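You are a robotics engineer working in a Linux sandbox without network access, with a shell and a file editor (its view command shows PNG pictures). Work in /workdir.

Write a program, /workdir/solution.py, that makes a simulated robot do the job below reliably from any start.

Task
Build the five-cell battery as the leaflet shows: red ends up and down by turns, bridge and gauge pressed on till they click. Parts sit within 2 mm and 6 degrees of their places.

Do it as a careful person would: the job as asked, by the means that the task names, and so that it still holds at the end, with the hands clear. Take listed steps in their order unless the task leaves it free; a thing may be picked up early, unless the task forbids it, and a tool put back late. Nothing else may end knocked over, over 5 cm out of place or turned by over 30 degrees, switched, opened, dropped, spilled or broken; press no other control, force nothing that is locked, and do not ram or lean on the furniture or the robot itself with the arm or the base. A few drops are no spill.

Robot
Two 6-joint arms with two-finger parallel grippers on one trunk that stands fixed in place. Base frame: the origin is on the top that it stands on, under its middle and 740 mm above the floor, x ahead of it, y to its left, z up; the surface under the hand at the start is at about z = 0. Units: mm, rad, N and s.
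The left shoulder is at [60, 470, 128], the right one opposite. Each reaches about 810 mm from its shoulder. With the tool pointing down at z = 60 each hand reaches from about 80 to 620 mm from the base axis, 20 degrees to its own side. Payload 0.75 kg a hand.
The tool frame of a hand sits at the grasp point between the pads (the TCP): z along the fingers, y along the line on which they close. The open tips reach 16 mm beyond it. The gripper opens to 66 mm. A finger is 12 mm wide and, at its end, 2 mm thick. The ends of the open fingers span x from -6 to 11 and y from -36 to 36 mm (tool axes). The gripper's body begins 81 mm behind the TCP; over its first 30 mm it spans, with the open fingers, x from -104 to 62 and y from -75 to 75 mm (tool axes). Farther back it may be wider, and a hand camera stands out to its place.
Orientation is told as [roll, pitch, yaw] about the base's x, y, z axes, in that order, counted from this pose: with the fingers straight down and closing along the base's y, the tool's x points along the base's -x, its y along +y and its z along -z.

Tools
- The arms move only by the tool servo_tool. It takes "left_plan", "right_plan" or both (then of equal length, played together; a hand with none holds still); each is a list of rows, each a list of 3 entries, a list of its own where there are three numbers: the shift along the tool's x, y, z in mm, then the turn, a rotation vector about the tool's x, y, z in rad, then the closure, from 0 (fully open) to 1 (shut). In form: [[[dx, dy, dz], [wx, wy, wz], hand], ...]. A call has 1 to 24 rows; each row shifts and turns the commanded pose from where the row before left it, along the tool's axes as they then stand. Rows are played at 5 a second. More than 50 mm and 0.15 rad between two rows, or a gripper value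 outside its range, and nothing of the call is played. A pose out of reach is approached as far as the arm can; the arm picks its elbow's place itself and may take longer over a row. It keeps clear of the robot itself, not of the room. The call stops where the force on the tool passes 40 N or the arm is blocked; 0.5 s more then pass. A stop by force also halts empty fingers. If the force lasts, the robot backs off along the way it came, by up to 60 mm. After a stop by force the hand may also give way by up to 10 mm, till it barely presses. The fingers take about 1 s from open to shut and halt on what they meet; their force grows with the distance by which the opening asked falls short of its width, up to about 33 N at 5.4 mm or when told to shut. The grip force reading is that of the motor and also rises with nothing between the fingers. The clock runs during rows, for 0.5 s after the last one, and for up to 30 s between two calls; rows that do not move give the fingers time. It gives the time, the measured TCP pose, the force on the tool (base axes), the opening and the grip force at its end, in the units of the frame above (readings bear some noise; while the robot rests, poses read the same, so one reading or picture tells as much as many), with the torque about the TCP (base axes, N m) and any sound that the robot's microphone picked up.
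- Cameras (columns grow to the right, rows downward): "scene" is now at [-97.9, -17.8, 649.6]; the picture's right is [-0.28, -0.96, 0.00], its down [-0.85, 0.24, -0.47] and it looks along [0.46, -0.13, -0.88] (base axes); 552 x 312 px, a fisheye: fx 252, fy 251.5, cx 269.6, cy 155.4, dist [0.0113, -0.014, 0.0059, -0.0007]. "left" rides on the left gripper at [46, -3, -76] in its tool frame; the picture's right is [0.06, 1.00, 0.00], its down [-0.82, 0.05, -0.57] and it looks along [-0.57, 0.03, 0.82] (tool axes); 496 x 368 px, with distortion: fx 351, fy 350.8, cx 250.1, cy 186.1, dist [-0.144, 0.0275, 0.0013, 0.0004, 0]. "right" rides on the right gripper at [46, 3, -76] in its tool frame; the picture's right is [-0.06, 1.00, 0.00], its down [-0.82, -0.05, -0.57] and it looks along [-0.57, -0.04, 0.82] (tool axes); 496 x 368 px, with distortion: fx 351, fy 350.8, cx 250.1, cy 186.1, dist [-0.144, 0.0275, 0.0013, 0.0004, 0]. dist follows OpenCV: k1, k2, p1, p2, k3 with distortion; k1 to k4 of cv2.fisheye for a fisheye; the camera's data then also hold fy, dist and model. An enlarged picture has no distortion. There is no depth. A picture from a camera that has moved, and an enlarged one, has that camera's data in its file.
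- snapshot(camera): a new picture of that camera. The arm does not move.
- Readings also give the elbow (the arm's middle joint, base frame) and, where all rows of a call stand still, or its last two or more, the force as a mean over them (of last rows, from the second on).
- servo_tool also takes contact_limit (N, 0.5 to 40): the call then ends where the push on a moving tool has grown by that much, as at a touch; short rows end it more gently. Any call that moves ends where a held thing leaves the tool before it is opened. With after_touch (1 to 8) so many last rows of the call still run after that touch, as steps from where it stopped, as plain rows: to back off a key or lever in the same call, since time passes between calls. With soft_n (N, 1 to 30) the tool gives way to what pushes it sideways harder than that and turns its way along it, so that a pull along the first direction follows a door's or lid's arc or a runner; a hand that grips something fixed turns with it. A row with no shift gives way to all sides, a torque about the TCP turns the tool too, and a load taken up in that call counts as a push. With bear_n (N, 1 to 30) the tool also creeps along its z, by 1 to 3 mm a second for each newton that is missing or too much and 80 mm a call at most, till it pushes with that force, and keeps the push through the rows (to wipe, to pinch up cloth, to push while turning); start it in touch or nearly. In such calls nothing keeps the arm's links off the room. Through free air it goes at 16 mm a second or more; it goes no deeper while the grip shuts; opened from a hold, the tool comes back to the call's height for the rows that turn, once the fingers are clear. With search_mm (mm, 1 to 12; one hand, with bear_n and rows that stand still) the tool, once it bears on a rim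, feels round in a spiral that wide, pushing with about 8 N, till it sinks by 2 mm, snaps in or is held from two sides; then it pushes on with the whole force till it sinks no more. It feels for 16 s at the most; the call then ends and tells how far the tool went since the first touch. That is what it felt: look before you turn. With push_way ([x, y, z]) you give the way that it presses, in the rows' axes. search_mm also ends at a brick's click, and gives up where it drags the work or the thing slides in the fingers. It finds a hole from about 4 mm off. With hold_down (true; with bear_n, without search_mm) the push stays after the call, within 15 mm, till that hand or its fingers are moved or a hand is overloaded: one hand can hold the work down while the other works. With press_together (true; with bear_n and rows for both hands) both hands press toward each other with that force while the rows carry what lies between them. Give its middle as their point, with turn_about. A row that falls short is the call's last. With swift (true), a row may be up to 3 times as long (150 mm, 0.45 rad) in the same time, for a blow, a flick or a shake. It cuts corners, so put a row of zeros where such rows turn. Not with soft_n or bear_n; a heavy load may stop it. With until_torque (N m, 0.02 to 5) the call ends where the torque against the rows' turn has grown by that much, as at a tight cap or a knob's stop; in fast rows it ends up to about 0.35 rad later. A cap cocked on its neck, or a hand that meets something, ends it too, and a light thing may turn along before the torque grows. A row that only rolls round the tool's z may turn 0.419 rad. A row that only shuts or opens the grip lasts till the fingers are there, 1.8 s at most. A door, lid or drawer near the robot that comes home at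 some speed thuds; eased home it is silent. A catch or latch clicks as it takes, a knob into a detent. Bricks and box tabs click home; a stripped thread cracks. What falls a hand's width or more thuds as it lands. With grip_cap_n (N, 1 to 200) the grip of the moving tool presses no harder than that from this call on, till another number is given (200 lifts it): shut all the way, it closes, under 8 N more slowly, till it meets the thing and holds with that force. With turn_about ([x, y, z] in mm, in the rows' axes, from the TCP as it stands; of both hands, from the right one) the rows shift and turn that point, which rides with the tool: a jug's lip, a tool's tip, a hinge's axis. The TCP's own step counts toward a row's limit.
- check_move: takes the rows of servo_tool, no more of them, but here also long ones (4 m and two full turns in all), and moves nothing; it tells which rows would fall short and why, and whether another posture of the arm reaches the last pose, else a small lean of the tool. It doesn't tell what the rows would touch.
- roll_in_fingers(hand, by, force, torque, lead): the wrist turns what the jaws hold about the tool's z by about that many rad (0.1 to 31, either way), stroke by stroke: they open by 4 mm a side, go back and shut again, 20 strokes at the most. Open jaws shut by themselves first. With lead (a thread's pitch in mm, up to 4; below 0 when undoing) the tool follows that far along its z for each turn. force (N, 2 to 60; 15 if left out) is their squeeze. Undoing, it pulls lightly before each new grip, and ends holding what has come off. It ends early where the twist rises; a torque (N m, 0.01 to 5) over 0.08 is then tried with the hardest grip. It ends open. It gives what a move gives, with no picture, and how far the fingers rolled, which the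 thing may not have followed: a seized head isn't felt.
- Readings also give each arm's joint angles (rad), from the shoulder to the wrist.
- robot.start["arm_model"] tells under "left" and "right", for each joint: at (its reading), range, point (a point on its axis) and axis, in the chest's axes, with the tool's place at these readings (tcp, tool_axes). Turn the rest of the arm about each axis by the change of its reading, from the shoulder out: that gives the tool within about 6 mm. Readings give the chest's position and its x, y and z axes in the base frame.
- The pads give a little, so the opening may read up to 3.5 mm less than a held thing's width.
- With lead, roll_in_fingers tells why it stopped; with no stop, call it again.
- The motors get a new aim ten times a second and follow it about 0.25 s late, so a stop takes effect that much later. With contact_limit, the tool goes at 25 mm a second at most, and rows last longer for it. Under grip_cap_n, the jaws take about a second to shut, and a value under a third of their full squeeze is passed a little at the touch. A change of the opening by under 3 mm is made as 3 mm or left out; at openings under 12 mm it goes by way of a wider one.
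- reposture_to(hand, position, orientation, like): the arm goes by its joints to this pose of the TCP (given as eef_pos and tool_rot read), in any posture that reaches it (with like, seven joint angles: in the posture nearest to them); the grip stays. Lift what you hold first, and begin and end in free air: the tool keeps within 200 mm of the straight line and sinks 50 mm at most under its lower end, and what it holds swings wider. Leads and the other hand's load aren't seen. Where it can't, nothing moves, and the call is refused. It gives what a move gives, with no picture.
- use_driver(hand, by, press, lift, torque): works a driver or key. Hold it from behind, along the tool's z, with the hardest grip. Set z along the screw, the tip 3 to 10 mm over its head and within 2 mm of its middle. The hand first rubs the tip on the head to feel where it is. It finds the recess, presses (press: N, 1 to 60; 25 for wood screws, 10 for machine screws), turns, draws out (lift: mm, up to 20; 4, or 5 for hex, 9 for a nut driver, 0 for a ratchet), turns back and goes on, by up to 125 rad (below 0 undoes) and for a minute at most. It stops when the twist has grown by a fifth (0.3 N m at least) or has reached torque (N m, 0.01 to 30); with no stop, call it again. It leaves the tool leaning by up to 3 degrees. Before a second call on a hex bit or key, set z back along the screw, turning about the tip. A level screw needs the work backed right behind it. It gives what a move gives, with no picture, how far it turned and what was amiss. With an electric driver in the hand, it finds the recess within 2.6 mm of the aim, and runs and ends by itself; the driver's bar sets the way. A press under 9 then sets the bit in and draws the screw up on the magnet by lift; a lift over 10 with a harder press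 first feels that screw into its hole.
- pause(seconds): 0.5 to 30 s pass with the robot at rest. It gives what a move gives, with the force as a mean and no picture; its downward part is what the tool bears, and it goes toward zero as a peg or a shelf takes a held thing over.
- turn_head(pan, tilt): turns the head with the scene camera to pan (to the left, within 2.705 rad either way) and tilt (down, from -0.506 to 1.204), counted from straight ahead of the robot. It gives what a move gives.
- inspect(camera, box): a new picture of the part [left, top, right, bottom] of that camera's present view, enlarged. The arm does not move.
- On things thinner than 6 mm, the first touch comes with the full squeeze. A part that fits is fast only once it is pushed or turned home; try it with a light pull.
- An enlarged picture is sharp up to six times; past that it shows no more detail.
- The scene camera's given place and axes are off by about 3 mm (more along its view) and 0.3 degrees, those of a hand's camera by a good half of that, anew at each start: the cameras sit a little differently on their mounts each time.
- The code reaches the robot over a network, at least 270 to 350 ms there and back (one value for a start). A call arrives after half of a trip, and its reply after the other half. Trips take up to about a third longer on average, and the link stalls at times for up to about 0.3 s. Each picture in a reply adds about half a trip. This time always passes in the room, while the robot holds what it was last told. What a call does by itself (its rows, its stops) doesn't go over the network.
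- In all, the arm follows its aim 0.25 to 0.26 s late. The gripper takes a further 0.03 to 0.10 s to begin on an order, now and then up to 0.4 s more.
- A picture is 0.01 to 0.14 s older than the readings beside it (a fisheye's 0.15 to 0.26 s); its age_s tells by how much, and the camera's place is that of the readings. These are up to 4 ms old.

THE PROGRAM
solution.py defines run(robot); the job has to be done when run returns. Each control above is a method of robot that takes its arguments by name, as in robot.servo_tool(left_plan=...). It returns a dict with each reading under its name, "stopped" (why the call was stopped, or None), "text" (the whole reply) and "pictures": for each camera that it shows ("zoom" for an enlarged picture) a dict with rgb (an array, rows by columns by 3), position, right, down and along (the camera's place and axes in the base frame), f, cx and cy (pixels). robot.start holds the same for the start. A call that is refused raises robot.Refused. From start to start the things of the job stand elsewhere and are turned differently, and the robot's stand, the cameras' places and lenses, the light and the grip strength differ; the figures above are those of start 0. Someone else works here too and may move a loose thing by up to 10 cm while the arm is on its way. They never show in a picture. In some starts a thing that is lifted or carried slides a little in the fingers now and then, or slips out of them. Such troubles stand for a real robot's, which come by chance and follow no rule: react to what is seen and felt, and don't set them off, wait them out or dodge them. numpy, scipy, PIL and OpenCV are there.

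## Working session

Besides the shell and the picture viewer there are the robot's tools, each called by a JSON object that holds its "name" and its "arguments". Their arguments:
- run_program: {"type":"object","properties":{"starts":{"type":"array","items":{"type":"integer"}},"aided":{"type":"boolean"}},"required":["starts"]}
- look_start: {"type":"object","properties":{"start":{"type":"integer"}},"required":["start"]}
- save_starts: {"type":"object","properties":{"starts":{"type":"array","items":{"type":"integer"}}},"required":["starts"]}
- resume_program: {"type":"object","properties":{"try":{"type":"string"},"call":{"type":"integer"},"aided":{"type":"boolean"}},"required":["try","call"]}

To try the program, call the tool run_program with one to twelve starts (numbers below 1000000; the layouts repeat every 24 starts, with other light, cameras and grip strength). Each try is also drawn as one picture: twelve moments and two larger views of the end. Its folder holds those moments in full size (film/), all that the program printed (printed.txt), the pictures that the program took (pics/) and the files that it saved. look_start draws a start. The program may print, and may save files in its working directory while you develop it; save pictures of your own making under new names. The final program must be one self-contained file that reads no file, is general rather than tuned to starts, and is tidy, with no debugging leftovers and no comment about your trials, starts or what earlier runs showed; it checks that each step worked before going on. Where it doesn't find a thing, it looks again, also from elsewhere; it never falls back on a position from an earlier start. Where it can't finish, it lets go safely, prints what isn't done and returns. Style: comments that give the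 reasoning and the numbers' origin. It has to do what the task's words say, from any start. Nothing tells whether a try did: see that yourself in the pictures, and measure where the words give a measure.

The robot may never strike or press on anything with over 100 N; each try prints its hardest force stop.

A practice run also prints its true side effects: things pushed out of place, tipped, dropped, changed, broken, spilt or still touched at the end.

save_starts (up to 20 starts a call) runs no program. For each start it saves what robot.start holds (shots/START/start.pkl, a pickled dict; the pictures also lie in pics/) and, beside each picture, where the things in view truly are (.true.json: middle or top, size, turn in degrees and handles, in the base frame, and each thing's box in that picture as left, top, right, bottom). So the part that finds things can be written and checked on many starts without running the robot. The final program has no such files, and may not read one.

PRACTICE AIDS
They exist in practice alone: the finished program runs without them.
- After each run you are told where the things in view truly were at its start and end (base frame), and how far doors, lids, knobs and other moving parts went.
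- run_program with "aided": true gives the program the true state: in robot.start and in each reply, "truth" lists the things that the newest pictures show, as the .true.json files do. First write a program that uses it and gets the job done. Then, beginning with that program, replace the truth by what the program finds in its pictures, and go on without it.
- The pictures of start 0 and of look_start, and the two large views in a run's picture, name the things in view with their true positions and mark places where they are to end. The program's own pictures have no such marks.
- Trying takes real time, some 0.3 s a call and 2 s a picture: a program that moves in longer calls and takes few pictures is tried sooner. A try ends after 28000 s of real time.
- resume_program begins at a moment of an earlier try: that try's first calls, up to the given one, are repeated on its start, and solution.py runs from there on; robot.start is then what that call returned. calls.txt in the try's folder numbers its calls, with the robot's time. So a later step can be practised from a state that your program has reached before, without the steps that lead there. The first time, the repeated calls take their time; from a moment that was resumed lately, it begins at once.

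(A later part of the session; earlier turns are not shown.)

{"name": "run_program", "arguments": {"starts": [12,13,14,15,16,17,18,19,20,21]}}

```text
start 12: the program ran to its end; ended at 222 s after 129 calls; force stops 0; side effects: none; picture: runs/034_start12/film.png
truly, at the start (base frame, mm): cell holder middle [281.0, -184.0, 39.0], turned 172.0 degrees; green protection card middle [233.0, -365.0, 25.0], turned -90.0 degrees; purple lithium cell middle [192.0, 5.0, 9.0], turned -51.0 degrees; purple lithium cell middle [262.0, 60.0, 39.0], turned -90.0 degrees; purple lithium cell middle [291.0, -67.0, 15.0], turned 88.0 degrees; purple lithium cell middle [318.0, 35.0, 39.0], turned -90.0 degrees; purple lithium cell middle [229.0, -63.0, 15.0], turned 27.0 degrees; orange cell spacer middle [295.0, -405.0, 11.0], turned -90.0 degrees; orange contact bridge middle [393.0, -329.0, 16.0], turned -100.0 degrees; charge gauge module middle [213.0, -521.0, 9.0], turned -35.0 degrees; pack parts board middle [300.0, -405.0, 10.0], turned -90.0 degrees; blue workshop t-shirt middle [328.0, 307.0, 44.0], its own corners (two of the hem, then the upper outer ends) [[422.0, 316.0, 4.0], [318.0, 288.0, 2.0], [409.0, 436.0, 12.0], [397.0, 248.0, 1.0]], the middle of its top edge [218.0, 340.0, 4.0], 12% lying open; battery leaflet middle [553.0, -211.0, 133.0], turned -88.0 degrees; lamp test box middle [485.0, 735.0, 48.0], turned -90.0 degrees; yellow test lead middle [305.0, 739.0, 3.0]; blue test lead middle [230.0, 739.0, 3.0]
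truly, at the end (base frame, mm): cell holder middle [283.0, -183.0, 39.0], turned 172.0 degrees; green protection card middle [286.0, -160.0, 25.0], turned 172.0 degrees; purple lithium cell middle [192.0, 5.0, 9.0], turned -51.0 degrees; purple lithium cell middle [262.0, 60.0, 39.0], turned -90.0 degrees; purple lithium cell middle [291.0, -67.0, 15.0], turned 88.0 degrees; purple lithium cell middle [318.0, 35.0, 39.0], turned -90.0 degrees; purple lithium cell middle [229.0, -63.0, 15.0], turned 27.0 degrees; orange cell spacer middle [294.0, -405.0, 11.0], turned -90.0 degrees; orange contact bridge middle [393.0, -330.0, 16.0], turned -100.0 degrees; charge gauge module middle [213.0, -521.0, 9.0], turned -35.0 degrees; pack parts board middle [299.0, -405.0, 10.0], turned -90.0 degrees; cell rack board middle [290.0, 10.0, 11.0], turned -90.0 degrees; battery leaflet middle [553.0, -211.0, 133.0], turned -88.0 degrees; blue workshop t-shirt middle [328.0, 307.0, 44.0], its own corners (two of the hem, then the upper outer ends) [[422.0, 316.0, 4.0], [318.0, 288.0, 2.0], [409.0, 436.0, 12.0], [397.0, 248.0, 1.0]], the middle of its top edge [218.0, 340.0, 4.0], 12% lying open; lamp test box middle [485.0, 735.0, 48.0], turned -90.0 degrees; yellow test lead middle [305.0, 739.0, 3.0]
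79s A setback: the part has left the fingers.

start 13: the program ran to its end; ended at 175 s after 105 calls; force stops 0; side effects: none; picture: runs/034_start13/film.png
truly, at the start (base frame, mm): cell holder middle [292.0, -199.0, 39.0], turned -6.0 degrees; green protection card middle [222.0, -360.0, 25.0], turned -88.0 degrees; purple lithium cell middle [229.0, -6.0, 15.0], turned 5.0 degrees; purple lithium cell middle [261.0, 49.0, 39.0], turned -87.0 degrees; purple lithium cell middle [320.0, -23.0, 39.0], turned -87.0 degrees; purple lithium cell middle [318.0, 27.0, 39.0], turned -87.0 degrees; purple lithium cell middle [244.0, -75.0, 15.0], turned -146.0 degrees; orange cell spacer middle [285.0, -399.0, 11.0], turned -88.0 degrees; orange contact bridge middle [348.0, -397.0, 18.0], turned -88.0 degrees; charge gauge module middle [227.0, -470.0, 15.0], turned -114.0 degrees; cell rack board middle [291.0, 0.0, 11.0], turned -87.0 degrees; pack parts board middle [290.0, -399.0, 10.0], turned -88.0 degrees; battery leaflet middle [546.0, -163.0, 133.0], turned -83.0 degrees; blue workshop t-shirt middle [328.0, 307.0, 44.0], its own corners (two of the hem, then the upper outer ends) [[422.0, 316.0, 4.0], [318.0, 288.0, 2.0], [409.0, 436.0, 12.0], [397.0, 248.0, 1.0]], the middle of its top edge [218.0, 340.0, 4.0], 12% lying open
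truly, at the end (base frame, mm): cell holder middle [294.0, -199.0, 39.0], turned -6.0 degrees; green protection card middle [291.0, -221.0, 25.0], turned -6.0 degrees; purple lithium cell middle [229.0, -6.0, 15.0], turned 5.0 degrees; purple lithium cell middle [261.0, 49.0, 39.0], turned -87.0 degrees; purple lithium cell middle [320.0, -23.0, 39.0], turned -87.0 degrees; purple lithium cell middle [318.0, 27.0, 39.0], turned -87.0 degrees; purple lithium cell middle [244.0, -75.0, 15.0], turned -146.0 degrees; orange cell spacer middle [283.0, -399.0, 11.0], turned -88.0 degrees; orange contact bridge middle [346.0, -397.0, 18.0], turned -88.0 degrees; charge gauge module middle [226.0, -471.0, 15.0], turned -114.0 degrees; pack parts board middle [288.0, -399.0, 10.0], turned -88.0 degrees; blue workshop t-shirt middle [328.0, 307.0, 44.0], its own corners (two of the hem, then the upper outer ends) [[422.0, 316.0, 4.0], [318.0, 288.0, 2.0], [409.0, 436.0, 12.0], [397.0, 248.0, 1.0]], the middle of its top edge [218.0, 340.0, 4.0], 12% lying open; battery leaflet middle [546.0, -163.0, 133.0], turned -83.0 degrees; cell rack board middle [291.0, 0.0, 11.0], turned -87.0 degrees; yellow test lead middle [305.0, 739.0, 3.0]; lamp test box middle [485.0, 735.0, 48.0], turned -90.0 degrees
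87s A setback: the part has left the fingers.

start 14: the program ran to its end; ended at 227 s after 184 calls; force stops 0; side effects: none; picture: runs/034_start14/film.png
truly, at the start (base frame, mm): cell holder middle [281.0, -182.0, 39.0], turned 66.0 degrees; green protection card middle [221.0, -351.0, 25.0], turned -86.0 degrees; purple lithium cell middle [295.0, -32.0, 15.0], turned 7.0 degrees; purple lithium cell middle [262.0, 60.0, 39.0], turned -90.0 degrees; purple lithium cell middle [347.0, -100.0, 9.0], turned 88.0 degrees; purple lithium cell middle [318.0, 35.0, 39.0], turned -90.0 degrees; purple lithium cell middle [229.0, -50.0, 15.0], turned 2.0 degrees; orange cell spacer middle [286.0, -387.0, 11.0], turned -86.0 degrees; orange contact bridge middle [349.0, -382.0, 18.0], turned -86.0 degrees; charge gauge module middle [233.0, -474.0, 15.0], turned -29.0 degrees; pack parts board middle [291.0, -386.0, 10.0], turned -86.0 degrees; blue workshop t-shirt middle [328.0, 307.0, 44.0], its own corners (two of the hem, then the upper outer ends) [[422.0, 316.0, 4.0], [318.0, 288.0, 2.0], [409.0, 436.0, 12.0], [397.0, 248.0, 1.0]], the middle of its top edge [218.0, 340.0, 4.0], 12% lying open; lamp test box middle [485.0, 735.0, 48.0], turned -90.0 degrees; yellow test lead middle [305.0, 739.0, 3.0]; blue test lead middle [230.0, 739.0, 3.0]; battery leaflet middle [546.0, -91.0, 133.0], turned -104.0 degrees
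truly, at the end (base frame, mm): cell holder middle [281.0, -182.0, 39.0], turned 66.0 degrees; green protection card middle [271.0, -271.0, 9.0], turned 153.0 degrees; purple lithium cell middle [295.0, -32.0, 15.0], turned 7.0 degrees; purple lithium cell middle [262.0, 60.0, 39.0], turned -90.0 degrees; purple lithium cell middle [347.0, -100.0, 9.0], turned 88.0 degrees; purple lithium cell middle [318.0, 35.0, 39.0], turned -90.0 degrees; purple lithium cell middle [229.0, -50.0, 15.0], turned 2.0 degrees; orange cell spacer middle [281.0, -387.0, 11.0], turned -86.0 degrees; orange contact bridge middle [343.0, -382.0, 18.0], turned -85.0 degrees; charge gauge module middle [227.0, -473.0, 15.0], turned -29.0 degrees; blue workshop t-shirt middle [328.0, 307.0, 44.0], its own corners (two of the hem, then the upper outer ends) [[422.0, 316.0, 4.0], [318.0, 288.0, 2.0], [409.0, 436.0, 12.0], [397.0, 248.0, 1.0]], the middle of its top edge [218.0, 340.0, 4.0], 12% lying open; pack parts board middle [286.0, -386.0, 10.0], turned -86.0 degrees; lamp test box middle [485.0, 735.0, 48.0], turned -90.0 degrees; yellow test lead middle [305.0, 739.0, 3.0]; blue test lead middle [230.0, 739.0, 3.0]; yellow banana plug middle [325.0, 840.0, 6.0], turned -1.0 degrees
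89s A setback: the part has left the fingers.
97s A setback: no grip reaches the card.
113s A setback: no grip reaches the card.
152s A setback: no grip reaches the card.
158s A setback: no grip reaches the card.
170s A setback: no grip reaches the card.
182s A setback: no grip reaches the card.
220s A setback: no grip reaches the card.
227s Not in place: the card; a cell, red end up, in socket 1; a cell, red end up, in socket 3; a cell, red end up, in socket 5; a cell, red end down, in socket 2; a cell, red end down, in socket 4; the spacer; the bridge; the gauge.

start 15: the program ran to its end; ended at 204 s after 165 calls; force stops 0; side effects: none; picture: runs/034_start15/film.png
truly, at the start (base frame, mm): cell holder middle [305.0, -185.0, 39.0], turned -46.0 degrees; green protection card middle [228.0, -357.0, 25.0], turned -87.0 degrees; purple lithium cell middle [262.0, 10.0, 39.0], turned -90.0 degrees; purple lithium cell middle [262.0, 60.0, 39.0], turned -90.0 degrees; purple lithium cell middle [314.0, -105.0, 9.0], turned 132.0 degrees; purple lithium cell middle [318.0, 35.0, 39.0], turned -90.0 degrees; purple lithium cell middle [153.0, -4.0, 9.0], turned 153.0 degrees; orange cell spacer middle [291.0, -394.0, 11.0], turned -87.0 degrees; orange contact bridge middle [354.0, -391.0, 18.0], turned -87.0 degrees; charge gauge module middle [229.0, -411.0, 15.0], turned -1.0 degrees; pack parts board middle [296.0, -393.0, 10.0], turned -87.0 degrees; blue workshop t-shirt middle [328.0, 307.0, 44.0], its own corners (two of the hem, then the upper outer ends) [[422.0, 316.0, 4.0], [318.0, 288.0, 2.0], [409.0, 436.0, 12.0], [397.0, 248.0, 1.0]], the middle of its top edge [218.0, 340.0, 4.0], 12% lying open; battery leaflet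 middle [543.0, -265.0, 133.0], turned -102.0 degrees; lamp test box middle [485.0, 735.0, 48.0], turned -90.0 degrees; yellow test lead middle [305.0, 739.0, 3.0]; blue test lead middle [230.0, 739.0, 3.0]
truly, at the end (base frame, mm): cell holder middle [305.0, -185.0, 39.0], turned -46.0 degrees; green protection card middle [248.0, -279.0, 7.0], turned -78.0 degrees; purple lithium cell middle [262.0, 10.0, 39.0], turned -90.0 degrees; purple lithium cell middle [262.0, 60.0, 39.0], turned -90.0 degrees; purple lithium cell middle [314.0, -105.0, 9.0], turned 132.0 degrees; purple lithium cell middle [318.0, 35.0, 39.0], turned -90.0 degrees; purple lithium cell middle [153.0, -4.0, 9.0], turned 153.0 degrees; orange cell spacer middle [286.0, -394.0, 11.0], turned -87.0 degrees; orange contact bridge middle [349.0, -391.0, 18.0], turned -87.0 degrees; charge gauge module middle [224.0, -412.0, 15.0], turned -1.0 degrees; pack parts board middle [292.0, -394.0, 10.0], turned -87.0 degrees; blue workshop t-shirt middle [328.0, 307.0, 44.0], its own corners (two of the hem, then the upper outer ends) [[422.0, 316.0, 4.0], [318.0, 288.0, 2.0], [409.0, 436.0, 12.0], [397.0, 248.0, 1.0]], the middle of its top edge [218.0, 340.0, 4.0], 12% lying open; lamp test box middle [485.0, 735.0, 48.0], turned -90.0 degrees; battery leaflet middle [543.0, -265.0, 133.0], turned -102.0 degrees; yellow test lead middle [305.0, 739.0, 3.0]; blue test lead middle [230.0, 739.0, 3.0]
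77s A setback: the part has left the fingers.
88s A setback: no grip reaches the card.
101s A setback: no grip reaches the card.
138s A setback: no grip reaches the card.
143s A setback: no grip reaches the card.
153s A setback: no grip reaches the card.
162s A setback: no grip reaches the card.
198s A setback: no grip reaches the card.
203s Not in place: the card; a cell, red end up, in socket 1; a cell, red end up, in socket 3; a cell, red end up, in socket 5; a cell, red end down, in socket 2; a cell, red end down, in socket 4; the spacer; the bridge; the gauge.

start 16: the program ran to its end; ended at 190 s after 119 calls; force stops 0; side effects: none; picture: runs/034_start16/film.png
truly, at the start (base frame, mm): cell holder middle [321.0, -201.0, 39.0], turned 148.0 degrees; green protection card middle [224.0, -365.0, 25.0], turned -86.0 degrees; purple lithium cell middle [231.0, 0.0, 15.0], turned -2.0 degrees; purple lithium cell middle [262.0, 60.0, 39.0], turned -90.0 degrees; purple lithium cell middle [327.0, -46.0, 15.0], turned 84.0 degrees; purple lithium cell middle [318.0, 35.0, 39.0], turned -90.0 degrees; purple lithium cell middle [262.0, -40.0, 39.0], turned -90.0 degrees; orange cell spacer middle [288.0, -400.0, 11.0], turned -86.0 degrees; orange contact bridge middle [351.0, -396.0, 18.0], turned -86.0 degrees; charge gauge module middle [212.0, -443.0, 15.0], turned -121.0 degrees; blue workshop t-shirt middle [328.0, 308.0, 44.0], its own corners (two of the hem, then the upper outer ends) [[422.0, 316.0, 4.0], [318.0, 288.0, 2.0], [408.0, 436.0, 12.0], [397.0, 248.0, 1.0]], the middle of its top edge [217.0, 340.0, 4.0], 12% lying open; lamp test box middle [485.0, 735.0, 48.0], turned -90.0 degrees; pack parts board middle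 [293.0, -400.0, 10.0], turned -86.0 degrees; yellow test lead middle [305.0, 739.0, 3.0]; blue test lead middle [230.0, 739.0, 3.0]; battery leaflet middle [538.0, -225.0, 133.0], turned -92.0 degrees
truly, at the end (base frame, mm): cell holder middle [322.0, -201.0, 39.0], turned 148.0 degrees; green protection card middle [334.0, -181.0, 25.0], turned 148.0 degrees; purple lithium cell middle [231.0, 0.0, 15.0], turned -2.0 degrees; purple lithium cell middle [262.0, 60.0, 39.0], turned -90.0 degrees; purple lithium cell middle [327.0, -46.0, 15.0], turned 84.0 degrees; purple lithium cell middle [318.0, 35.0, 39.0], turned -90.0 degrees; purple lithium cell middle [262.0, -40.0, 39.0], turned -90.0 degrees; orange cell spacer middle [287.0, -401.0, 11.0], turned -86.0 degrees; charge gauge module middle [211.0, -443.0, 15.0], turned -121.0 degrees; pack parts board middle [292.0, -400.0, 10.0], turned -86.0 degrees; battery leaflet middle [538.0, -225.0, 133.0], turned -92.0 degrees; blue workshop t-shirt middle [328.0, 308.0, 44.0], its own corners (two of the hem, then the upper outer ends) [[422.0, 316.0, 4.0], [318.0, 288.0, 2.0], [408.0, 436.0, 12.0], [397.0, 248.0, 1.0]], the middle of its top edge [217.0, 340.0, 4.0], 12% lying open; cell rack board middle [290.0, 10.0, 11.0], turned -90.0 degrees; lamp test box middle [485.0, 735.0, 48.0], turned -90.0 degrees; yellow test lead middle [305.0, 739.0, 3.0]; blue test lead middle [230.0, 739.0, 3.0]
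79s A setback: the part has left the fingers.

start 17: the program ran to its end; ended at 194 s after 133 calls; force stops 0; side effects: none; picture: runs/034_start17/film.png
truly, at the start (base frame, mm): cell holder middle [292.0, -214.0, 39.0], turned -20.0 degrees; green protection card middle [220.0, -366.0, 25.0], turned -84.0 degrees; purple lithium cell middle [136.0, 25.0, 9.0], turned -8.0 degrees; purple lithium cell middle [262.0, 60.0, 39.0], turned -90.0 degrees; purple lithium cell middle [307.0, -52.0, 15.0], turned 41.0 degrees; purple lithium cell middle [318.0, 35.0, 39.0], turned -90.0 degrees; purple lithium cell middle [262.0, -40.0, 39.0], turned -90.0 degrees; orange cell spacer middle [286.0, -399.0, 11.0], turned -84.0 degrees; orange contact bridge middle [368.0, -421.0, 18.0], turned -81.0 degrees; charge gauge module middle [220.0, -520.0, 9.0], turned 173.0 degrees; blue workshop t-shirt middle [328.0, 308.0, 44.0], its own corners (two of the hem, then the upper outer ends) [[422.0, 316.0, 4.0], [318.0, 288.0, 2.0], [408.0, 436.0, 12.0], [397.0, 248.0, 1.0]], the middle of its top edge [217.0, 340.0, 4.0], 12% lying open; pack parts board middle [291.0, -399.0, 10.0], turned -84.0 degrees; lamp test box middle [485.0, 735.0, 48.0], turned -90.0 degrees; yellow test lead middle [305.0, 739.0, 3.0]; blue test lead middle [230.0, 739.0, 3.0]; battery leaflet middle [542.0, -198.0, 133.0], turned -99.0 degrees
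truly, at the end (base frame, mm): cell holder middle [292.0, -213.0, 39.0], turned -20.0 degrees; green protection card middle [284.0, -235.0, 25.0], turned -19.0 degrees; purple lithium cell middle [136.0, 25.0, 9.0], turned -8.0 degrees; purple lithium cell middle [262.0, 60.0, 39.0], turned -90.0 degrees; purple lithium cell middle [307.0, -52.0, 15.0], turned 41.0 degrees; purple lithium cell middle [318.0, 35.0, 39.0], turned -90.0 degrees; purple lithium cell middle [262.0, -40.0, 39.0], turned -90.0 degrees; orange cell spacer middle [282.0, -397.0, 11.0], turned -84.0 degrees; orange contact bridge middle [364.0, -418.0, 18.0], turned -80.0 degrees; charge gauge module middle [220.0, -520.0, 9.0], turned 173.0 degrees; cell rack board middle [290.0, 10.0, 11.0], turned -90.0 degrees; pack parts board middle [287.0, -396.0, 10.0], turned -84.0 degrees; battery leaflet middle [542.0, -198.0, 133.0], turned -99.0 degrees; blue workshop t-shirt middle [328.0, 308.0, 44.0], its own corners (two of the hem, then the upper outer ends) [[422.0, 316.0, 4.0], [318.0, 288.0, 2.0], [408.0, 436.0, 12.0], [397.0, 248.0, 1.0]], the middle of its top edge [217.0, 340.0, 4.0], 12% lying open; lamp test box middle [485.0, 735.0, 48.0], turned -90.0 degrees; yellow test lead middle [305.0, 739.0, 3.0]
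74s A setback: the part has left the fingers.
117s A setback: the part has left the fingers.

start 18: the program ran to its end; ended at 162 s after 102 calls; force stops 0; side effects: none; picture: runs/034_start18/film.png
truly, at the start (base frame, mm): cell holder middle [271.0, -164.0, 39.0], turned -11.0 degrees; green protection card middle [233.0, -365.0, 25.0], turned -90.0 degrees; purple lithium cell middle [265.0, 4.0, 39.0], turned -91.0 degrees; purple lithium cell middle [267.0, 54.0, 39.0], turned -91.0 degrees; purple lithium cell middle [339.0, -57.0, 15.0], turned 73.0 degrees; purple lithium cell middle [322.0, 28.0, 39.0], turned -91.0 degrees; purple lithium cell middle [289.0, -62.0, 15.0], turned 178.0 degrees; orange cell spacer middle [295.0, -405.0, 11.0], turned -90.0 degrees; orange contact bridge middle [358.0, -405.0, 18.0], turned -90.0 degrees; charge gauge module middle [243.0, -509.0, 13.0], turned 139.0 degrees; pack parts board middle [300.0, -405.0, 10.0], turned -90.0 degrees; blue workshop t-shirt middle [328.0, 308.0, 44.0], its own corners (two of the hem, then the upper outer ends) [[422.0, 316.0, 4.0], [318.0, 288.0, 2.0], [408.0, 436.0, 12.0], [397.0, 248.0, 1.0]], the middle of its top edge [217.0, 340.0, 4.0], 12% lying open; battery leaflet middle [530.0, -284.0, 133.0], turned -90.0 degrees; lamp test box middle [485.0, 735.0, 48.0], turned -90.0 degrees; yellow test lead middle [305.0, 739.0, 3.0]; blue test lead middle [230.0, 739.0, 3.0]
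truly, at the end (base frame, mm): cell holder middle [274.0, -164.0, 39.0], turned -11.0 degrees; green protection card middle [269.0, -186.0, 25.0], turned -11.0 degrees; purple lithium cell middle [265.0, 4.0, 39.0], turned -91.0 degrees; purple lithium cell middle [267.0, 54.0, 39.0], turned -91.0 degrees; purple lithium cell middle [339.0, -57.0, 15.0], turned 73.0 degrees; purple lithium cell middle [322.0, 28.0, 39.0], turned -91.0 degrees; purple lithium cell middle [289.0, -62.0, 15.0], turned 178.0 degrees; orange cell spacer middle [294.0, -405.0, 11.0], turned -90.0 degrees; charge gauge module middle [242.0, -509.0, 13.0], turned 142.0 degrees; pack parts board middle [299.0, -405.0, 10.0], turned -90.0 degrees; cell rack board middle [293.0, 3.0, 11.0], turned -91.0 degrees; battery leaflet middle [530.0, -284.0, 133.0], turned -90.0 degrees; blue workshop t-shirt middle [328.0, 308.0, 44.0], its own corners (two of the hem, then the upper outer ends) [[422.0, 316.0, 4.0], [318.0, 288.0, 2.0], [408.0, 436.0, 12.0], [397.0, 248.0, 1.0]], the middle of its top edge [217.0, 340.0, 4.0], 12% lying open; lamp test box middle [485.0, 735.0, 48.0], turned -90.0 degrees; yellow test lead middle [305.0, 739.0, 3.0]; blue test lead middle [230.0, 739.0, 3.0]
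74s A setback: the part has left the fingers.

start 19: the program ran to its end; ended at 182 s after 107 calls; force stops 0; side effects: none; picture: runs/034_start19/film.png
truly, at the start (base frame, mm): cell holder middle [323.0, -177.0, 39.0], turned 21.0 degrees; green protection card middle [223.0, -366.0, 25.0], turned -91.0 degrees; purple lithium cell middle [262.0, 10.0, 39.0], turned -90.0 degrees; purple lithium cell middle [262.0, 60.0, 39.0], turned -90.0 degrees; purple lithium cell middle [353.0, -43.0, 15.0], turned 107.0 degrees; purple lithium cell middle [318.0, 35.0, 39.0], turned -90.0 degrees; purple lithium cell middle [260.0, -150.0, 9.0], turned -78.0 degrees; orange cell spacer middle [284.0, -407.0, 11.0], turned -91.0 degrees; orange contact bridge middle [364.0, -391.0, 18.0], turned -67.0 degrees; charge gauge module middle [234.0, -491.0, 15.0], turned 26.0 degrees; cell rack board middle [290.0, 10.0, 11.0], turned -90.0 degrees; blue workshop t-shirt middle [328.0, 307.0, 44.0], its own corners (two of the hem, then the upper outer ends) [[422.0, 316.0, 4.0], [318.0, 288.0, 2.0], [409.0, 436.0, 12.0], [397.0, 248.0, 1.0]], the middle of its top edge [218.0, 340.0, 4.0], 12% lying open; pack parts board middle [289.0, -407.0, 10.0], turned -91.0 degrees; battery leaflet middle [540.0, -215.0, 133.0], turned -88.0 degrees
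truly, at the end (base frame, mm): cell holder middle [324.0, -177.0, 39.0], turned 21.0 degrees; green protection card middle [332.0, -198.0, 25.0], turned 21.0 degrees; purple lithium cell middle [262.0, 10.0, 39.0], turned -90.0 degrees; purple lithium cell middle [262.0, 60.0, 39.0], turned -90.0 degrees; purple lithium cell middle [353.0, -43.0, 15.0], turned 107.0 degrees; purple lithium cell middle [318.0, 35.0, 39.0], turned -90.0 degrees; purple lithium cell middle [260.0, -150.0, 9.0], turned -78.0 degrees; orange cell spacer middle [284.0, -408.0, 11.0], turned -91.0 degrees; orange contact bridge middle [363.0, -392.0, 18.0], turned -70.0 degrees; charge gauge module middle [234.0, -491.0, 15.0], turned 26.0 degrees; cell rack board middle [290.0, 10.0, 11.0], turned -90.0 degrees; battery leaflet middle [540.0, -215.0, 133.0], turned -88.0 degrees; blue workshop t-shirt middle [328.0, 307.0, 44.0], its own corners (two of the hem, then the upper outer ends) [[422.0, 316.0, 4.0], [318.0, 288.0, 2.0], [409.0, 436.0, 12.0], [397.0, 248.0, 1.0]], the middle of its top edge [218.0, 340.0, 4.0], 12% lying open; pack parts board middle [289.0, -407.0, 10.0], turned -91.0 degrees; yellow test lead middle [305.0, 739.0, 3.0]; lamp test box middle [485.0, 735.0, 48.0], turned -90.0 degrees
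75s A setback: the part has left the fingers.

start 20: the program ran to its end; ended at 376 s after 239 calls; force stops 0; side effects: none; picture: runs/034_start20/film.png
truly, at the start (base frame, mm): cell holder middle [296.0, -195.0, 39.0], turned 7.0 degrees; green protection card middle [233.0, -365.0, 25.0], turned -90.0 degrees; purple lithium cell middle [165.0, 64.0, 9.0], turned 157.0 degrees; purple lithium cell middle [279.0, 61.0, 39.0], turned -100.0 degrees; purple lithium cell middle [320.0, -23.0, 39.0], turned -100.0 degrees; purple lithium cell middle [329.0, 27.0, 39.0], turned -100.0 degrees; purple lithium cell middle [261.0, -37.0, 39.0], turned -100.0 degrees; orange cell spacer middle [295.0, -405.0, 11.0], turned -90.0 degrees; orange contact bridge middle [358.0, -405.0, 18.0], turned -90.0 degrees; charge gauge module middle [252.0, -504.0, 14.0], turned -53.0 degrees; cell rack board middle [297.0, 7.0, 11.0], turned -100.0 degrees; battery leaflet middle [516.0, -204.0, 133.0], turned -89.0 degrees; pack parts board middle [300.0, -405.0, 10.0], turned -90.0 degrees; blue workshop t-shirt middle [328.0, 308.0, 44.0], its own corners (two of the hem, then the upper outer ends) [[422.0, 316.0, 4.0], [318.0, 288.0, 2.0], [408.0, 436.0, 12.0], [397.0, 248.0, 1.0]], the middle of its top edge [217.0, 340.0, 4.0], 12% lying open
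truly, at the end (base frame, mm): cell holder middle [297.0, -194.0, 39.0], turned 8.0 degrees; green protection card middle [300.0, -216.0, 25.0], turned 8.0 degrees; purple lithium cell middle [165.0, 64.0, 9.0], turned 157.0 degrees; purple lithium cell middle [279.0, 61.0, 39.0], turned -100.0 degrees; purple lithium cell middle [320.0, -23.0, 39.0], turned -100.0 degrees; purple lithium cell middle [329.0, 27.0, 39.0], turned -100.0 degrees; purple lithium cell middle [261.0, -37.0, 39.0], turned -100.0 degrees; orange cell spacer middle [294.0, -406.0, 11.0], turned -90.0 degrees; orange contact bridge middle [357.0, -406.0, 18.0], turned -90.0 degrees; charge gauge module middle [251.0, -507.0, 14.0], turned -50.0 degrees; cell rack board middle [297.0, 7.0, 11.0], turned -100.0 degrees; battery leaflet middle [516.0, -204.0, 133.0], turned -89.0 degrees; blue workshop t-shirt middle [328.0, 308.0, 44.0], its own corners (two of the hem, then the upper outer ends) [[422.0, 316.0, 4.0], [318.0, 288.0, 2.0], [408.0, 436.0, 12.0], [397.0, 248.0, 1.0]], the middle of its top edge [217.0, 340.0, 4.0], 12% lying open; pack parts board middle [299.0, -406.0, 10.0], turned -90.0 degrees; yellow test lead middle [305.0, 739.0, 3.0]; lamp test box middle [485.0, 735.0, 48.0], turned -90.0 degrees
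73s A setback: the part has left the fingers.
100s A setback: the card is not where it was.
148s A setback: the fingers missed the card.
210s A setback: the fingers missed the card.
215s A setback: a pose was out of reach.
276s A setback: the card has to be gripped in another way.

start 21: the program ran to its end; ended at 164 s after 101 calls; force stops 0; side effects: none; picture: runs/034_start21/film.png
truly, at the start (base frame, mm): cell holder middle [320.0, -189.0, 39.0], turned -97.0 degrees; green protection card middle [220.0, -356.0, 25.0], turned -88.0 degrees; purple lithium cell middle [272.0, 0.0, 39.0], turned -92.0 degrees; purple lithium cell middle [274.0, 50.0, 39.0], turned -92.0 degrees; purple lithium cell middle [327.0, -27.0, 39.0], turned -92.0 degrees; purple lithium cell middle [329.0, 23.0, 39.0], turned -92.0 degrees; purple lithium cell middle [294.0, -75.0, 15.0], turned 106.0 degrees; orange cell spacer middle [284.0, -394.0, 11.0], turned -88.0 degrees; orange contact bridge middle [346.0, -391.0, 18.0], turned -88.0 degrees; charge gauge module middle [221.0, -465.0, 15.0], turned 154.0 degrees; cell rack board middle [300.0, -1.0, 11.0], turned -92.0 degrees; pack parts board middle [289.0, -393.0, 10.0], turned -88.0 degrees; blue workshop t-shirt middle [328.0, 308.0, 44.0], its own corners (two of the hem, then the upper outer ends) [[422.0, 316.0, 4.0], [318.0, 288.0, 2.0], [408.0, 436.0, 12.0], [397.0, 248.0, 1.0]], the middle of its top edge [217.0, 340.0, 4.0], 12% lying open; battery leaflet middle [544.0, -208.0, 133.0], turned -79.0 degrees
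truly, at the end (base frame, mm): cell holder middle [320.0, -189.0, 39.0], turned -97.0 degrees; green protection card middle [298.0, -186.0, 25.0], turned -97.0 degrees; purple lithium cell middle [272.0, 0.0, 39.0], turned -92.0 degrees; purple lithium cell middle [274.0, 50.0, 39.0], turned -92.0 degrees; purple lithium cell middle [327.0, -27.0, 39.0], turned -92.0 degrees; purple lithium cell middle [329.0, 23.0, 39.0], turned -92.0 degrees; purple lithium cell middle [294.0, -75.0, 15.0], turned 106.0 degrees; orange cell spacer middle [285.0, -393.0, 11.0], turned -89.0 degrees; orange contact bridge middle [347.0, -391.0, 18.0], turned -88.0 degrees; cell rack board middle [300.0, -1.0, 11.0], turned -92.0 degrees; pack parts board middle [289.0, -393.0, 10.0], turned -88.0 degrees; blue workshop t-shirt middle [328.0, 308.0, 44.0], its own corners (two of the hem, then the upper outer ends) [[422.0, 316.0, 4.0], [318.0, 288.0, 2.0], [408.0, 436.0, 12.0], [397.0, 248.0, 1.0]], the middle of its top edge [217.0, 340.0, 4.0], 12% lying open; battery leaflet middle [544.0, -208.0, 133.0], turned -79.0 degrees; yellow test lead middle [305.0, 739.0, 3.0]; lamp test box middle [485.0, 735.0, 48.0], turned -90.0 degrees; blue test lead middle [230.0, 739.0, 3.0]
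80s A setback: the part has left the fingers.
```

```bash
cd /workdir; for s in 12 13 14 15 16 17 18 19 20 21; do echo "== $s"; grep -E "DO (pick|put_down|set_aside|insert)|TROUBLE|NOTE height" runs/034_start$s/log.txt | cut -c1-190 | head -24; done; cat dev/shots.py
```

```text
== 12
57s c28 DO pick card@[ 231. -361.   26.] up[ 0.04 -0.04  1.  ] cost 3.5 skew 0 w1.6 at [ 0.  0. 10.] dir [ 0.  0. -1.]
73s c35 DO insert the card @[ 282. -162.   25.] up[0. 0. 1.]
77s c36 TROUBLE A drop injected card [ 286. -212.   80.] [-0.98 -0.22  0.  ]
79s c38 TROUBLE A setback: the part has left the fingers.
87s c63 DO pick card@[ 271. -232.    7.] up[0.28 0.96 0.04] cost 15.0 skew 0 w56 at [ 0. -3.  0.] dir [-0. -1. -0.]
120s c78 DO put_down @[ 140. -270.    5.] up[ 1. -0.  0.]
144s c90 DO pick card@[ 142. -269.    5.] up[ 1.   -0.   -0.01] cost 10.1 skew 0 w56 at [0. 0. 9.] dir [-0.   -0.71 -0.71]
172s c100 DO insert the card @[ 283. -162.   25.] up[0. 0. 1.]
215s c124 NOTE height -0.41 [-0.69 -1.13 -0.41]
== 13
64s c32 DO pick card@[ 217. -353.   26.] up[ 0.02 -0.05  1.  ] cost 3.5 skew 0 w1.6 at [ 0.  0. 10.] dir [ 0.  0. -1.]
82s c40 DO insert the card @[ 283. -215.   25.] up[0. 0. 1.]
84s c41 TROUBLE A drop injected card [ 231. -335.   68.] [ 0.26 -0.97 -0.01]
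87s c43 TROUBLE A setback: the part has left the fingers.
110s c65 DO pick card@[ 235. -353.    8.] up[ 0.99 -0.15  0.04] cost 11.8 skew 0 w11 at [14. -4.  2.] dir [ 0.    0.71 -0.71]
129s c75 DO insert the card @[ 283. -216.   25.] up[0. 0. 1.]
169s c100 NOTE height 0.28 [1.15 1.57 0.28]
== 14
64s c34 DO pick card@[ 221. -356.   26.] up[ 0.05 -0.04  1.  ] cost 3.5 skew 0 w1.6 at [ 0.  0. 10.] dir [ 0.  0. -1.]
82s c43 DO insert the card @[ 298. -195.   25.] up[-0. -0.  1.]
87s c44 TROUBLE A drop injected card [ 290. -282.   95.] [ 0.73 -0.68 -0.03]
89s c46 TROUBLE A setback: the part has left the fingers.
97s c67 TROUBLE A setback: no grip reaches the card.
113s c83 TROUBLE A setback: no grip reaches the card.
152s c109 TROUBLE A setback: no grip reaches the card.
158s c125 TROUBLE A setback: no grip reaches the card.
170s c141 TROUBLE A setback: no grip reaches the card.
182s c157 TROUBLE A setback: no grip reaches the card.
220s c183 TROUBLE A setback: no grip reaches the card.
227s c184 TROUBLE Not in place: the card; a cell, red end up, in socket 1; a cell, red end up, in socket 3; a cell, red end up, in socket 5; a cell, red end down, in socket 2; a cell, red en
== 15
54s c29 DO pick card@[ 224. -355.   26.] up[ 0.04 -0.03  1.  ] cost 3.5 skew 0 w1.6 at [ 0.  0. 10.] dir [ 0.  0. -1.]
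72s c38 DO insert the card @[ 287. -198.   25.] up[-0. -0.  1.]
74s c39 TROUBLE A drop injected card [ 272. -259.   75.] [ 0.48 -0.88 -0.01]
77s c41 TROUBLE A setback: the part has left the fingers.
88s c60 TROUBLE A setback: no grip reaches the card.
101s c74 TROUBLE A setback: no grip reaches the card.
138s c98 TROUBLE A setback: no grip reaches the card.
143s c112 TROUBLE A setback: no grip reaches the card.
153s c126 TROUBLE A setback: no grip reaches the card.
162s c140 TROUBLE A setback: no grip reaches the card.
198s c164 TROUBLE A setback: no grip reaches the card.
203s c165 TROUBLE Not in place: the card; a cell, red end up, in socket 1; a cell, red end up, in socket 3; a cell, red end up, in socket 5; a cell, red end down, in socket 2; a cell, red en
== 16
53s c29 DO pick card@[ 227. -368.   25.] up[ 0.02 -0.01  1.  ] cost 3.5 skew 0 w1.6 at [ 0.  0. 10.] dir [ 0.  0. -1.]
72s c39 DO insert the card @[ 334. -186.   25.] up[-0. -0.  1.]
76s c40 TROUBLE A drop injected card [ 303. -259.   85.] [-0.98 -0.22 -0.  ]
79s c42 TROUBLE A setback: the part has left the fingers.
87s c61 DO pick card@[ 266. -245.    6.] up[-0.12  0.99  0.02] cost 16.5 skew 0 w56 at [ 0. -3.  0.] dir [-0. -1. -0.]
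115s c69 DO put_down @[ 160. -230.    5.] up[0. 1. 0.]
132s c82 DO pick card@[ 161. -230.    5.] up[ 0.    1.   -0.01] cost 10.9 skew 0 w56 at [0. 0. 9.] dir [-0.  -0.8 -0.6]
145s c89 DO insert the card @[ 333. -186.   25.] up[-0. -0.  1.]
184s c114 NOTE height -0.34 [-1.23 -2.31 -0.34]
== 17
53s c29 DO pick card@[ 221. -365.   26.] up[ 0.   -0.02  1.  ] cost 3.5 skew 0 w1.6 at [ 0.  0. 10.] dir [ 0.  0. -1.]
68s c37 DO insert the card @[ 284. -235.   25.] up[ 0. -0.  1.]
72s c38 TROUBLE A drop injected card [ 282. -243.   73.] [ 0.92 -0.39  0.  ]
74s c40 TROUBLE A setback: the part has left the fingers.
82s c64 DO pick card@[ 248. -284.    6.] up[-0.56 -0.83  0.03] cost 16.9 skew 0 w56 at [ 0. -3.  0.] dir [-0. -1. -0.]
108s c76 DO put_down @[ 140. -130.    5.] up[-0.87 -0.5   0.  ]
117s c80 TROUBLE A setback: the part has left the fingers.
127s c99 DO pick card@[ 139. -130.    8.] up[-0.86 -0.51 -0.07] cost 13.2 skew 0 w56 at [0. 0. 9.] dir [-0.   -0.71 -0.71]
155s c107 DO insert the card @[ 285. -234.   25.] up[ 0. -0.  1.]
187s c128 NOTE height -0.15 [-0.44  0.68 -0.15]
== 18
50s c27 DO pick card@[ 235. -365.   26.] up[ 0.03 -0.05  1.  ] cost 3.5 skew 0 w1.6 at [ 0.  0. 10.] dir [ 0.  0. -1.]
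67s c35 DO insert the card @[ 268. -186.   25.] up[-0. -0.  1.]
71s c36 TROUBLE A drop injected card [ 268. -195.   73.] [ 0.97 -0.24  0.01]
74s c38 TROUBLE A setback: the part has left the fingers.
82s c60 DO pick card@[ 280. -223.    6.] up[0.61 0.78 0.12] cost 14.5 skew 0 w11 at [14. -4.  2.] dir [ 0.   0.8 -0.6]
110s c68 DO insert the card @[ 268. -187.   25.] up[-0. -0.  1.]
156s c97 NOTE height -0.09 [ 1.81  0.63 -0.09]
== 19
52s c27 DO pick card@[ 225. -361.   26.] up[ 0.01 -0.03  1.  ] cost 3.5 skew 0 w1.6 at [ 0.  0. 10.] dir [ 0.  0. -1.]
68s c35 DO insert the card @[ 331. -194.   25.] up[ 0. -0.  1.]
72s c36 TROUBLE A drop injected card [ 301. -270.   81.] [ 0.92 -0.39  0.  ]
75s c38 TROUBLE A setback: the part has left the fingers.
82s c60 DO pick card@[ 295. -296.    7.] up[-0.39 -0.92  0.04] cost 13.6 skew 0 w56 at [0. 0. 9.] dir [-0.   -0.71 -0.71]
119s c69 DO insert the card @[ 331. -194.   25.] up[ 0. -0.  1.]
175s c102 NOTE height 0.51 [0.28 0.57 0.51]
== 20
50s c27 DO pick card@[ 237. -364.   26.] up[ 0.04 -0.04  1.  ] cost 3.5 skew 0 w1.6 at [ 0.  0. 10.] dir [ 0.  0. -1.]
68s c36 DO insert the card @[ 303. -217.   25.] up[-0. -0.  1.]
71s c37 TROUBLE A drop injected card [ 269. -324.   75.] [ 0.53 -0.85 -0.02]
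73s c39 TROUBLE A setback: the part has left the fingers.
81s c59 DO pick card@[ 244. -350.   19.] up[-0.03 -0.99  0.12] cost 12.8 skew 0 w56 at [0. 0. 9.] dir [-0.   -0.71 -0.71]
100s c63 TROUBLE A setback: the card is not where it was.
114s c82 DO pick card@[ 245. -351.   19.] up[-0.99 -0.12  0.06] cost 28.4 skew 0 w56 at [ 0. -3.  0.] dir [-0. -1. -0.]
148s c91 TROUBLE A setback: the fingers missed the card.
188s c122 DO pick card@[ 247. -360.   19.] up[-0.99 -0.11  0.07] cost 28.1 skew 0 w56 at [ 0. -3.  0.] dir [-0. -1. -0.]
210s c131 TROUBLE A setback: the fingers missed the card.
215s c134 TROUBLE A setback: a pose was out of reach.
226s c153 DO pick card@[ 248. -363.   17.] up[-0.99 -0.11  0.08] cost 28.2 skew 0 w56 at [ 0. -3.  0.] dir [-0. -1. -0.]
249s c165 DO put_down @[ 140. -130.    5.] up[-0.87 -0.5   0.  ]
266s c176 DO pick card@[ 140. -130.    5.] up[-0.86 -0.5   0.03] cost 13.2 skew 0 w56 at [0. 0. 9.] dir [-0.   -0.71 -0.71]
276s c179 TROUBLE A setback: the card has to be gripped in another way.
291s c197 DO pick card@[ 141. -131.    6.] up[-0.86 -0.51 -0.08] cost 23.9 skew 0 w56 at [0. 0. 9.] dir [-0.  -0.8 -0.6]
318s c206 DO insert the card @[ 302. -218.   25.] up[-0. -0.  1.]
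370s c234 NOTE height 0.17 [0.44 0.2  0.17]
== 21
58s c30 DO pick card@[ 222. -351.   26.] up[ 0.02 -0.02  1.  ] cost 3.4 skew 0 w1.6 at [ 0.  0. 10.] dir [ 0.  0. -1.]
75s c38 DO insert the card @[ 301. -182.   25.] up[-0.  0.  1.]
77s c39 TROUBLE A drop injected card [ 264. -288.   82.] [-0.02 -1.   -0.01]
80s c41 TROUBLE A setback: the part has left the fingers.
89s c60 DO pick card@[ 250. -339.    8.] up[1.   0.05 0.04] cost 12.7 skew 0 w11 at [14. -4.  2.] dir [ 0.    0.71 -0.71]
116s c70 DO insert the card @[ 302. -183.   25.] up[-0.  0.  1.]
157s c96 NOTE height 0.93 [-0.5   0.25  0.93]
from dev import *
OLD=[LEAFLET,BOARD,RACK,HOLDER,BRIDGE,SPACER,CARD,GAUGE,CELL]
def KD(k): return OLD[k] if isinstance(k,int) else [x for x in KINDS if x.name==k][0]
def shot_picture(s):
    d=dict(f=s['f'],cx=s['centre'][0],cy=s['centre'][1],rgb=cv2.imdecode(s['png'],1),right=[1,0,0],down=[0,1,0],along=[0,0,1],position=[0,0,0])
    p=Picture(d,s['white'],s['pitch']); p.hidden=s['hidden']; return p
def shot_bodies(s,fit=True):
    b=[(KD(k),p) for k,p in s['bodies']]
    if fit and s['fit'] is not None: b[0]=(b[0][0],s['fit'])
    return b
def shots_of(run): return pickle.load(open(glob.glob(f'/workdir/runs/{run}*/shots.pkl')[0],'rb'))
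if __name__=='__main__':
    S=shots_of(sys.argv[1]); ims=[]; idx=[]
    for a in sys.argv[2:]:
        if '-' in a: lo,hi=a.split('-'); idx+=range(int(lo),min(int(hi)+1,len(S)))
        else: idx.append(int(a))
    for i in idx:
        s=S[i]; b=shot_bodies(s); im=overlay(shot_picture(s),b,[0],text=f"{i} {s['phase']} {b[0][0].name} {s['v']} m{s['m']:.2f}")
        if im.shape[0]>400: im=cv2.resize(im,(400,400),interpolation=cv2.INTER_AREA)
        ims.append(im)
    sheet(ims,3)
```

```bash
cd /workdir; cat dev/st.py; ls runs/034_start14 runs/034_start15; grep -n "card" runs/034_start14/log.txt | sed -n 8,30p | cut -c1-170; grep -n "card" runs/034_start15/log.txt | sed -n 8,30p | cut -c1-170
```

```text
from dev import *
import dev,pickle
class Loader(pickle.Unpickler):
    def persistent_load(s,p): return None if p=="robot" else KINDS[p[1]] if p[0]=="kind" else getattr(dev,p[1])
    def find_class(s,m,n):
        return getattr(dev,n) if hasattr(dev,n) and not m.startswith('numpy') else super().find_class(m,n)
def state(path): return Loader(open(path,'rb')).load()[1]
runs/034_start14:
calls.txt
film
film.png
log.txt
pics
printed.txt
shots.pkl
solution.py
state_c107.pkl
state_c109.pkl
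state_c123.pkl
state_c125.pkl
state_c139.pkl
state_c141.pkl
state_c155.pkl
state_c157.pkl
state_c181.pkl
state_c183.pkl
state_c34.pkl
state_c46.pkl
state_c65.pkl
state_c67.pkl
state_c81.pkl
state_c83.pkl

runs/034_start15:
calls.txt
film
film.png
log.txt
pics
printed.txt
shots.pkl
solution.py
state_c112.pkl
state_c126.pkl
state_c140.pkl
state_c164.pkl
state_c29.pkl
state_c41.pkl
state_c60.pkl
state_c74.pkl
state_c98.pkl
58:97s c63   #33 head card False m0.13 q0.26 n5 moved [-0.1  0.2  0.4] [-0.1  0.1 -0. ] sig [1.1 1.6 2.1]
59:97s c65   #34 head card True m0.85 q0.85 n1 moved [ 2.1 -3.  -0.2] [-0.6  0.1 -0.1] sig [20.2  4.4 20.1]
62:97s c65 DO carry_out the card
63:97s c67 TROUBLE A setback: no grip reaches the card.
79:113s c80   #46 head card True m0.85 q0.85 n1 moved [ 1.  -1.4 -0.1] [ 0.2 -0.   0.2] sig [3.3 1.9 3. ]
83:113s c81 DO carry_out the card
84:113s c83 TROUBLE A setback: no grip reaches the card.
100:124s c96   #59 head card True m0.85 q0.85 n1 moved [ 0.8 -1.1 -0.1] [0.  0.  0.1] sig [3.3 2.  3. ]
114:152s c107 DO carry_out the card
115:152s c109 TROUBLE A setback: no grip reaches the card.
131:158s c122   #78 head card True m0.85 q0.85 n1 moved [ 0.6 -0.9 -0.1] [-0.1 -0.   0.1] sig [3.3 2.1 3. ]
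135:158s c123 DO carry_out the card
136:158s c125 TROUBLE A setback: no grip reaches the card.
152:170s c138   #91 head card True m0.86 q0.87 n1 moved [ 0.4 -0.6 -0. ] [ 0.2  0.  -0. ] sig [3.3 2.2 3. ]
156:170s c139 DO carry_out the card
157:170s c141 TROUBLE A setback: no grip reaches the card.
173:182s c154   #104 head card True m0.85 q0.85 n1 moved [ 0.4 -0.6 -0. ] [-0.1 -0.   0. ] sig [3.4 2.4 3. ]
177:182s c155 DO carry_out the card
178:182s c157 TROUBLE A setback: no grip reaches the card.
194:193s c170   #117 head card True m0.85 q0.85 n1 moved [ 0.4 -0.7 -0. ] [ 0.   0.  -0.1] sig [3.4 2.5 3. ]
208:220s c181 DO carry_out the card
209:220s c183 TROUBLE A setback: no grip reaches the card.
213:227s c184 TROUBLE Not in place: the card; a cell, red end up, in socket 1; a cell, red end up, in socket 3; a cell, red end up, in socket 5; a cell, red end down, in 
58:88s c58   #33 head card False m0.19 q0.09 n5 moved [ 1.5 -0.4 -2.8] [ 0.9  0.3 -1.1] sig [1.5 1.2 2.1]
59:88s c60   #34 head card True m0.85 q0.85 n1 moved [-2.5 -7.  -2.8] [-0.2 -0.3  1.3] sig [20.   4.9 20.1]
62:88s c60 DO carry_out the card
63:88s c60 TROUBLE A setback: no grip reaches the card.
79:101s c73   #46 head card True m0.85 q0.84 n1 moved [-2.7 -7.1 -2.7] [-0.1  0.   0. ] sig [3.1 2.  3.1]
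83:101s c74 DO carry_out the card
84:101s c74 TROUBLE A setback: no grip reaches the card.
100:111s c87   #59 head card True m0.85 q0.84 n1 moved [-2.7 -7.  -2.7] [ 0.  0. -0.] sig [3.1 2.1 3.1]
114:138s c98 DO carry_out the card
115:138s c98 TROUBLE A setback: no grip reaches the card.
131:143s c111   #78 head card True m0.85 q0.84 n1 moved [-2.8 -7.2 -2.8] [-0.  0. -0.] sig [3.1 2.2 3.1]
135:143s c112 DO carry_out the card
136:143s c112 TROUBLE A setback: no grip reaches the card.
152:153s c125   #91 head card True m0.85 q0.84 n1 moved [-2.9 -7.6 -2.9] [ 0.  -0.   0.1] sig [3.1 2.3 3.1]
156:153s c126 DO carry_out the card
157:153s c126 TROUBLE A setback: no grip reaches the card.
173:162s c139   #104 head card True m0.85 q0.84 n1 moved [-2.9 -7.4 -2.8] [-0.  0. -0.] sig [3.2 2.4 3.2]
177:162s c140 DO carry_out the card
178:162s c140 TROUBLE A setback: no grip reaches the card.
194:172s c153   #117 head card True m0.85 q0.84 n1 moved [-2.8 -7.3 -2.8] [-0.  0. -0.] sig [3.2 2.6 3.2]
208:198s c164 DO carry_out the card
209:198s c164 TROUBLE A setback: no grip reaches the card.
213:203s c165 TROUBLE Not in place: the card; a cell, red end up, in socket 1; a cell, red end up, in socket 3; a cell, red end up, in socket 5; a cell, red end down, in 
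```

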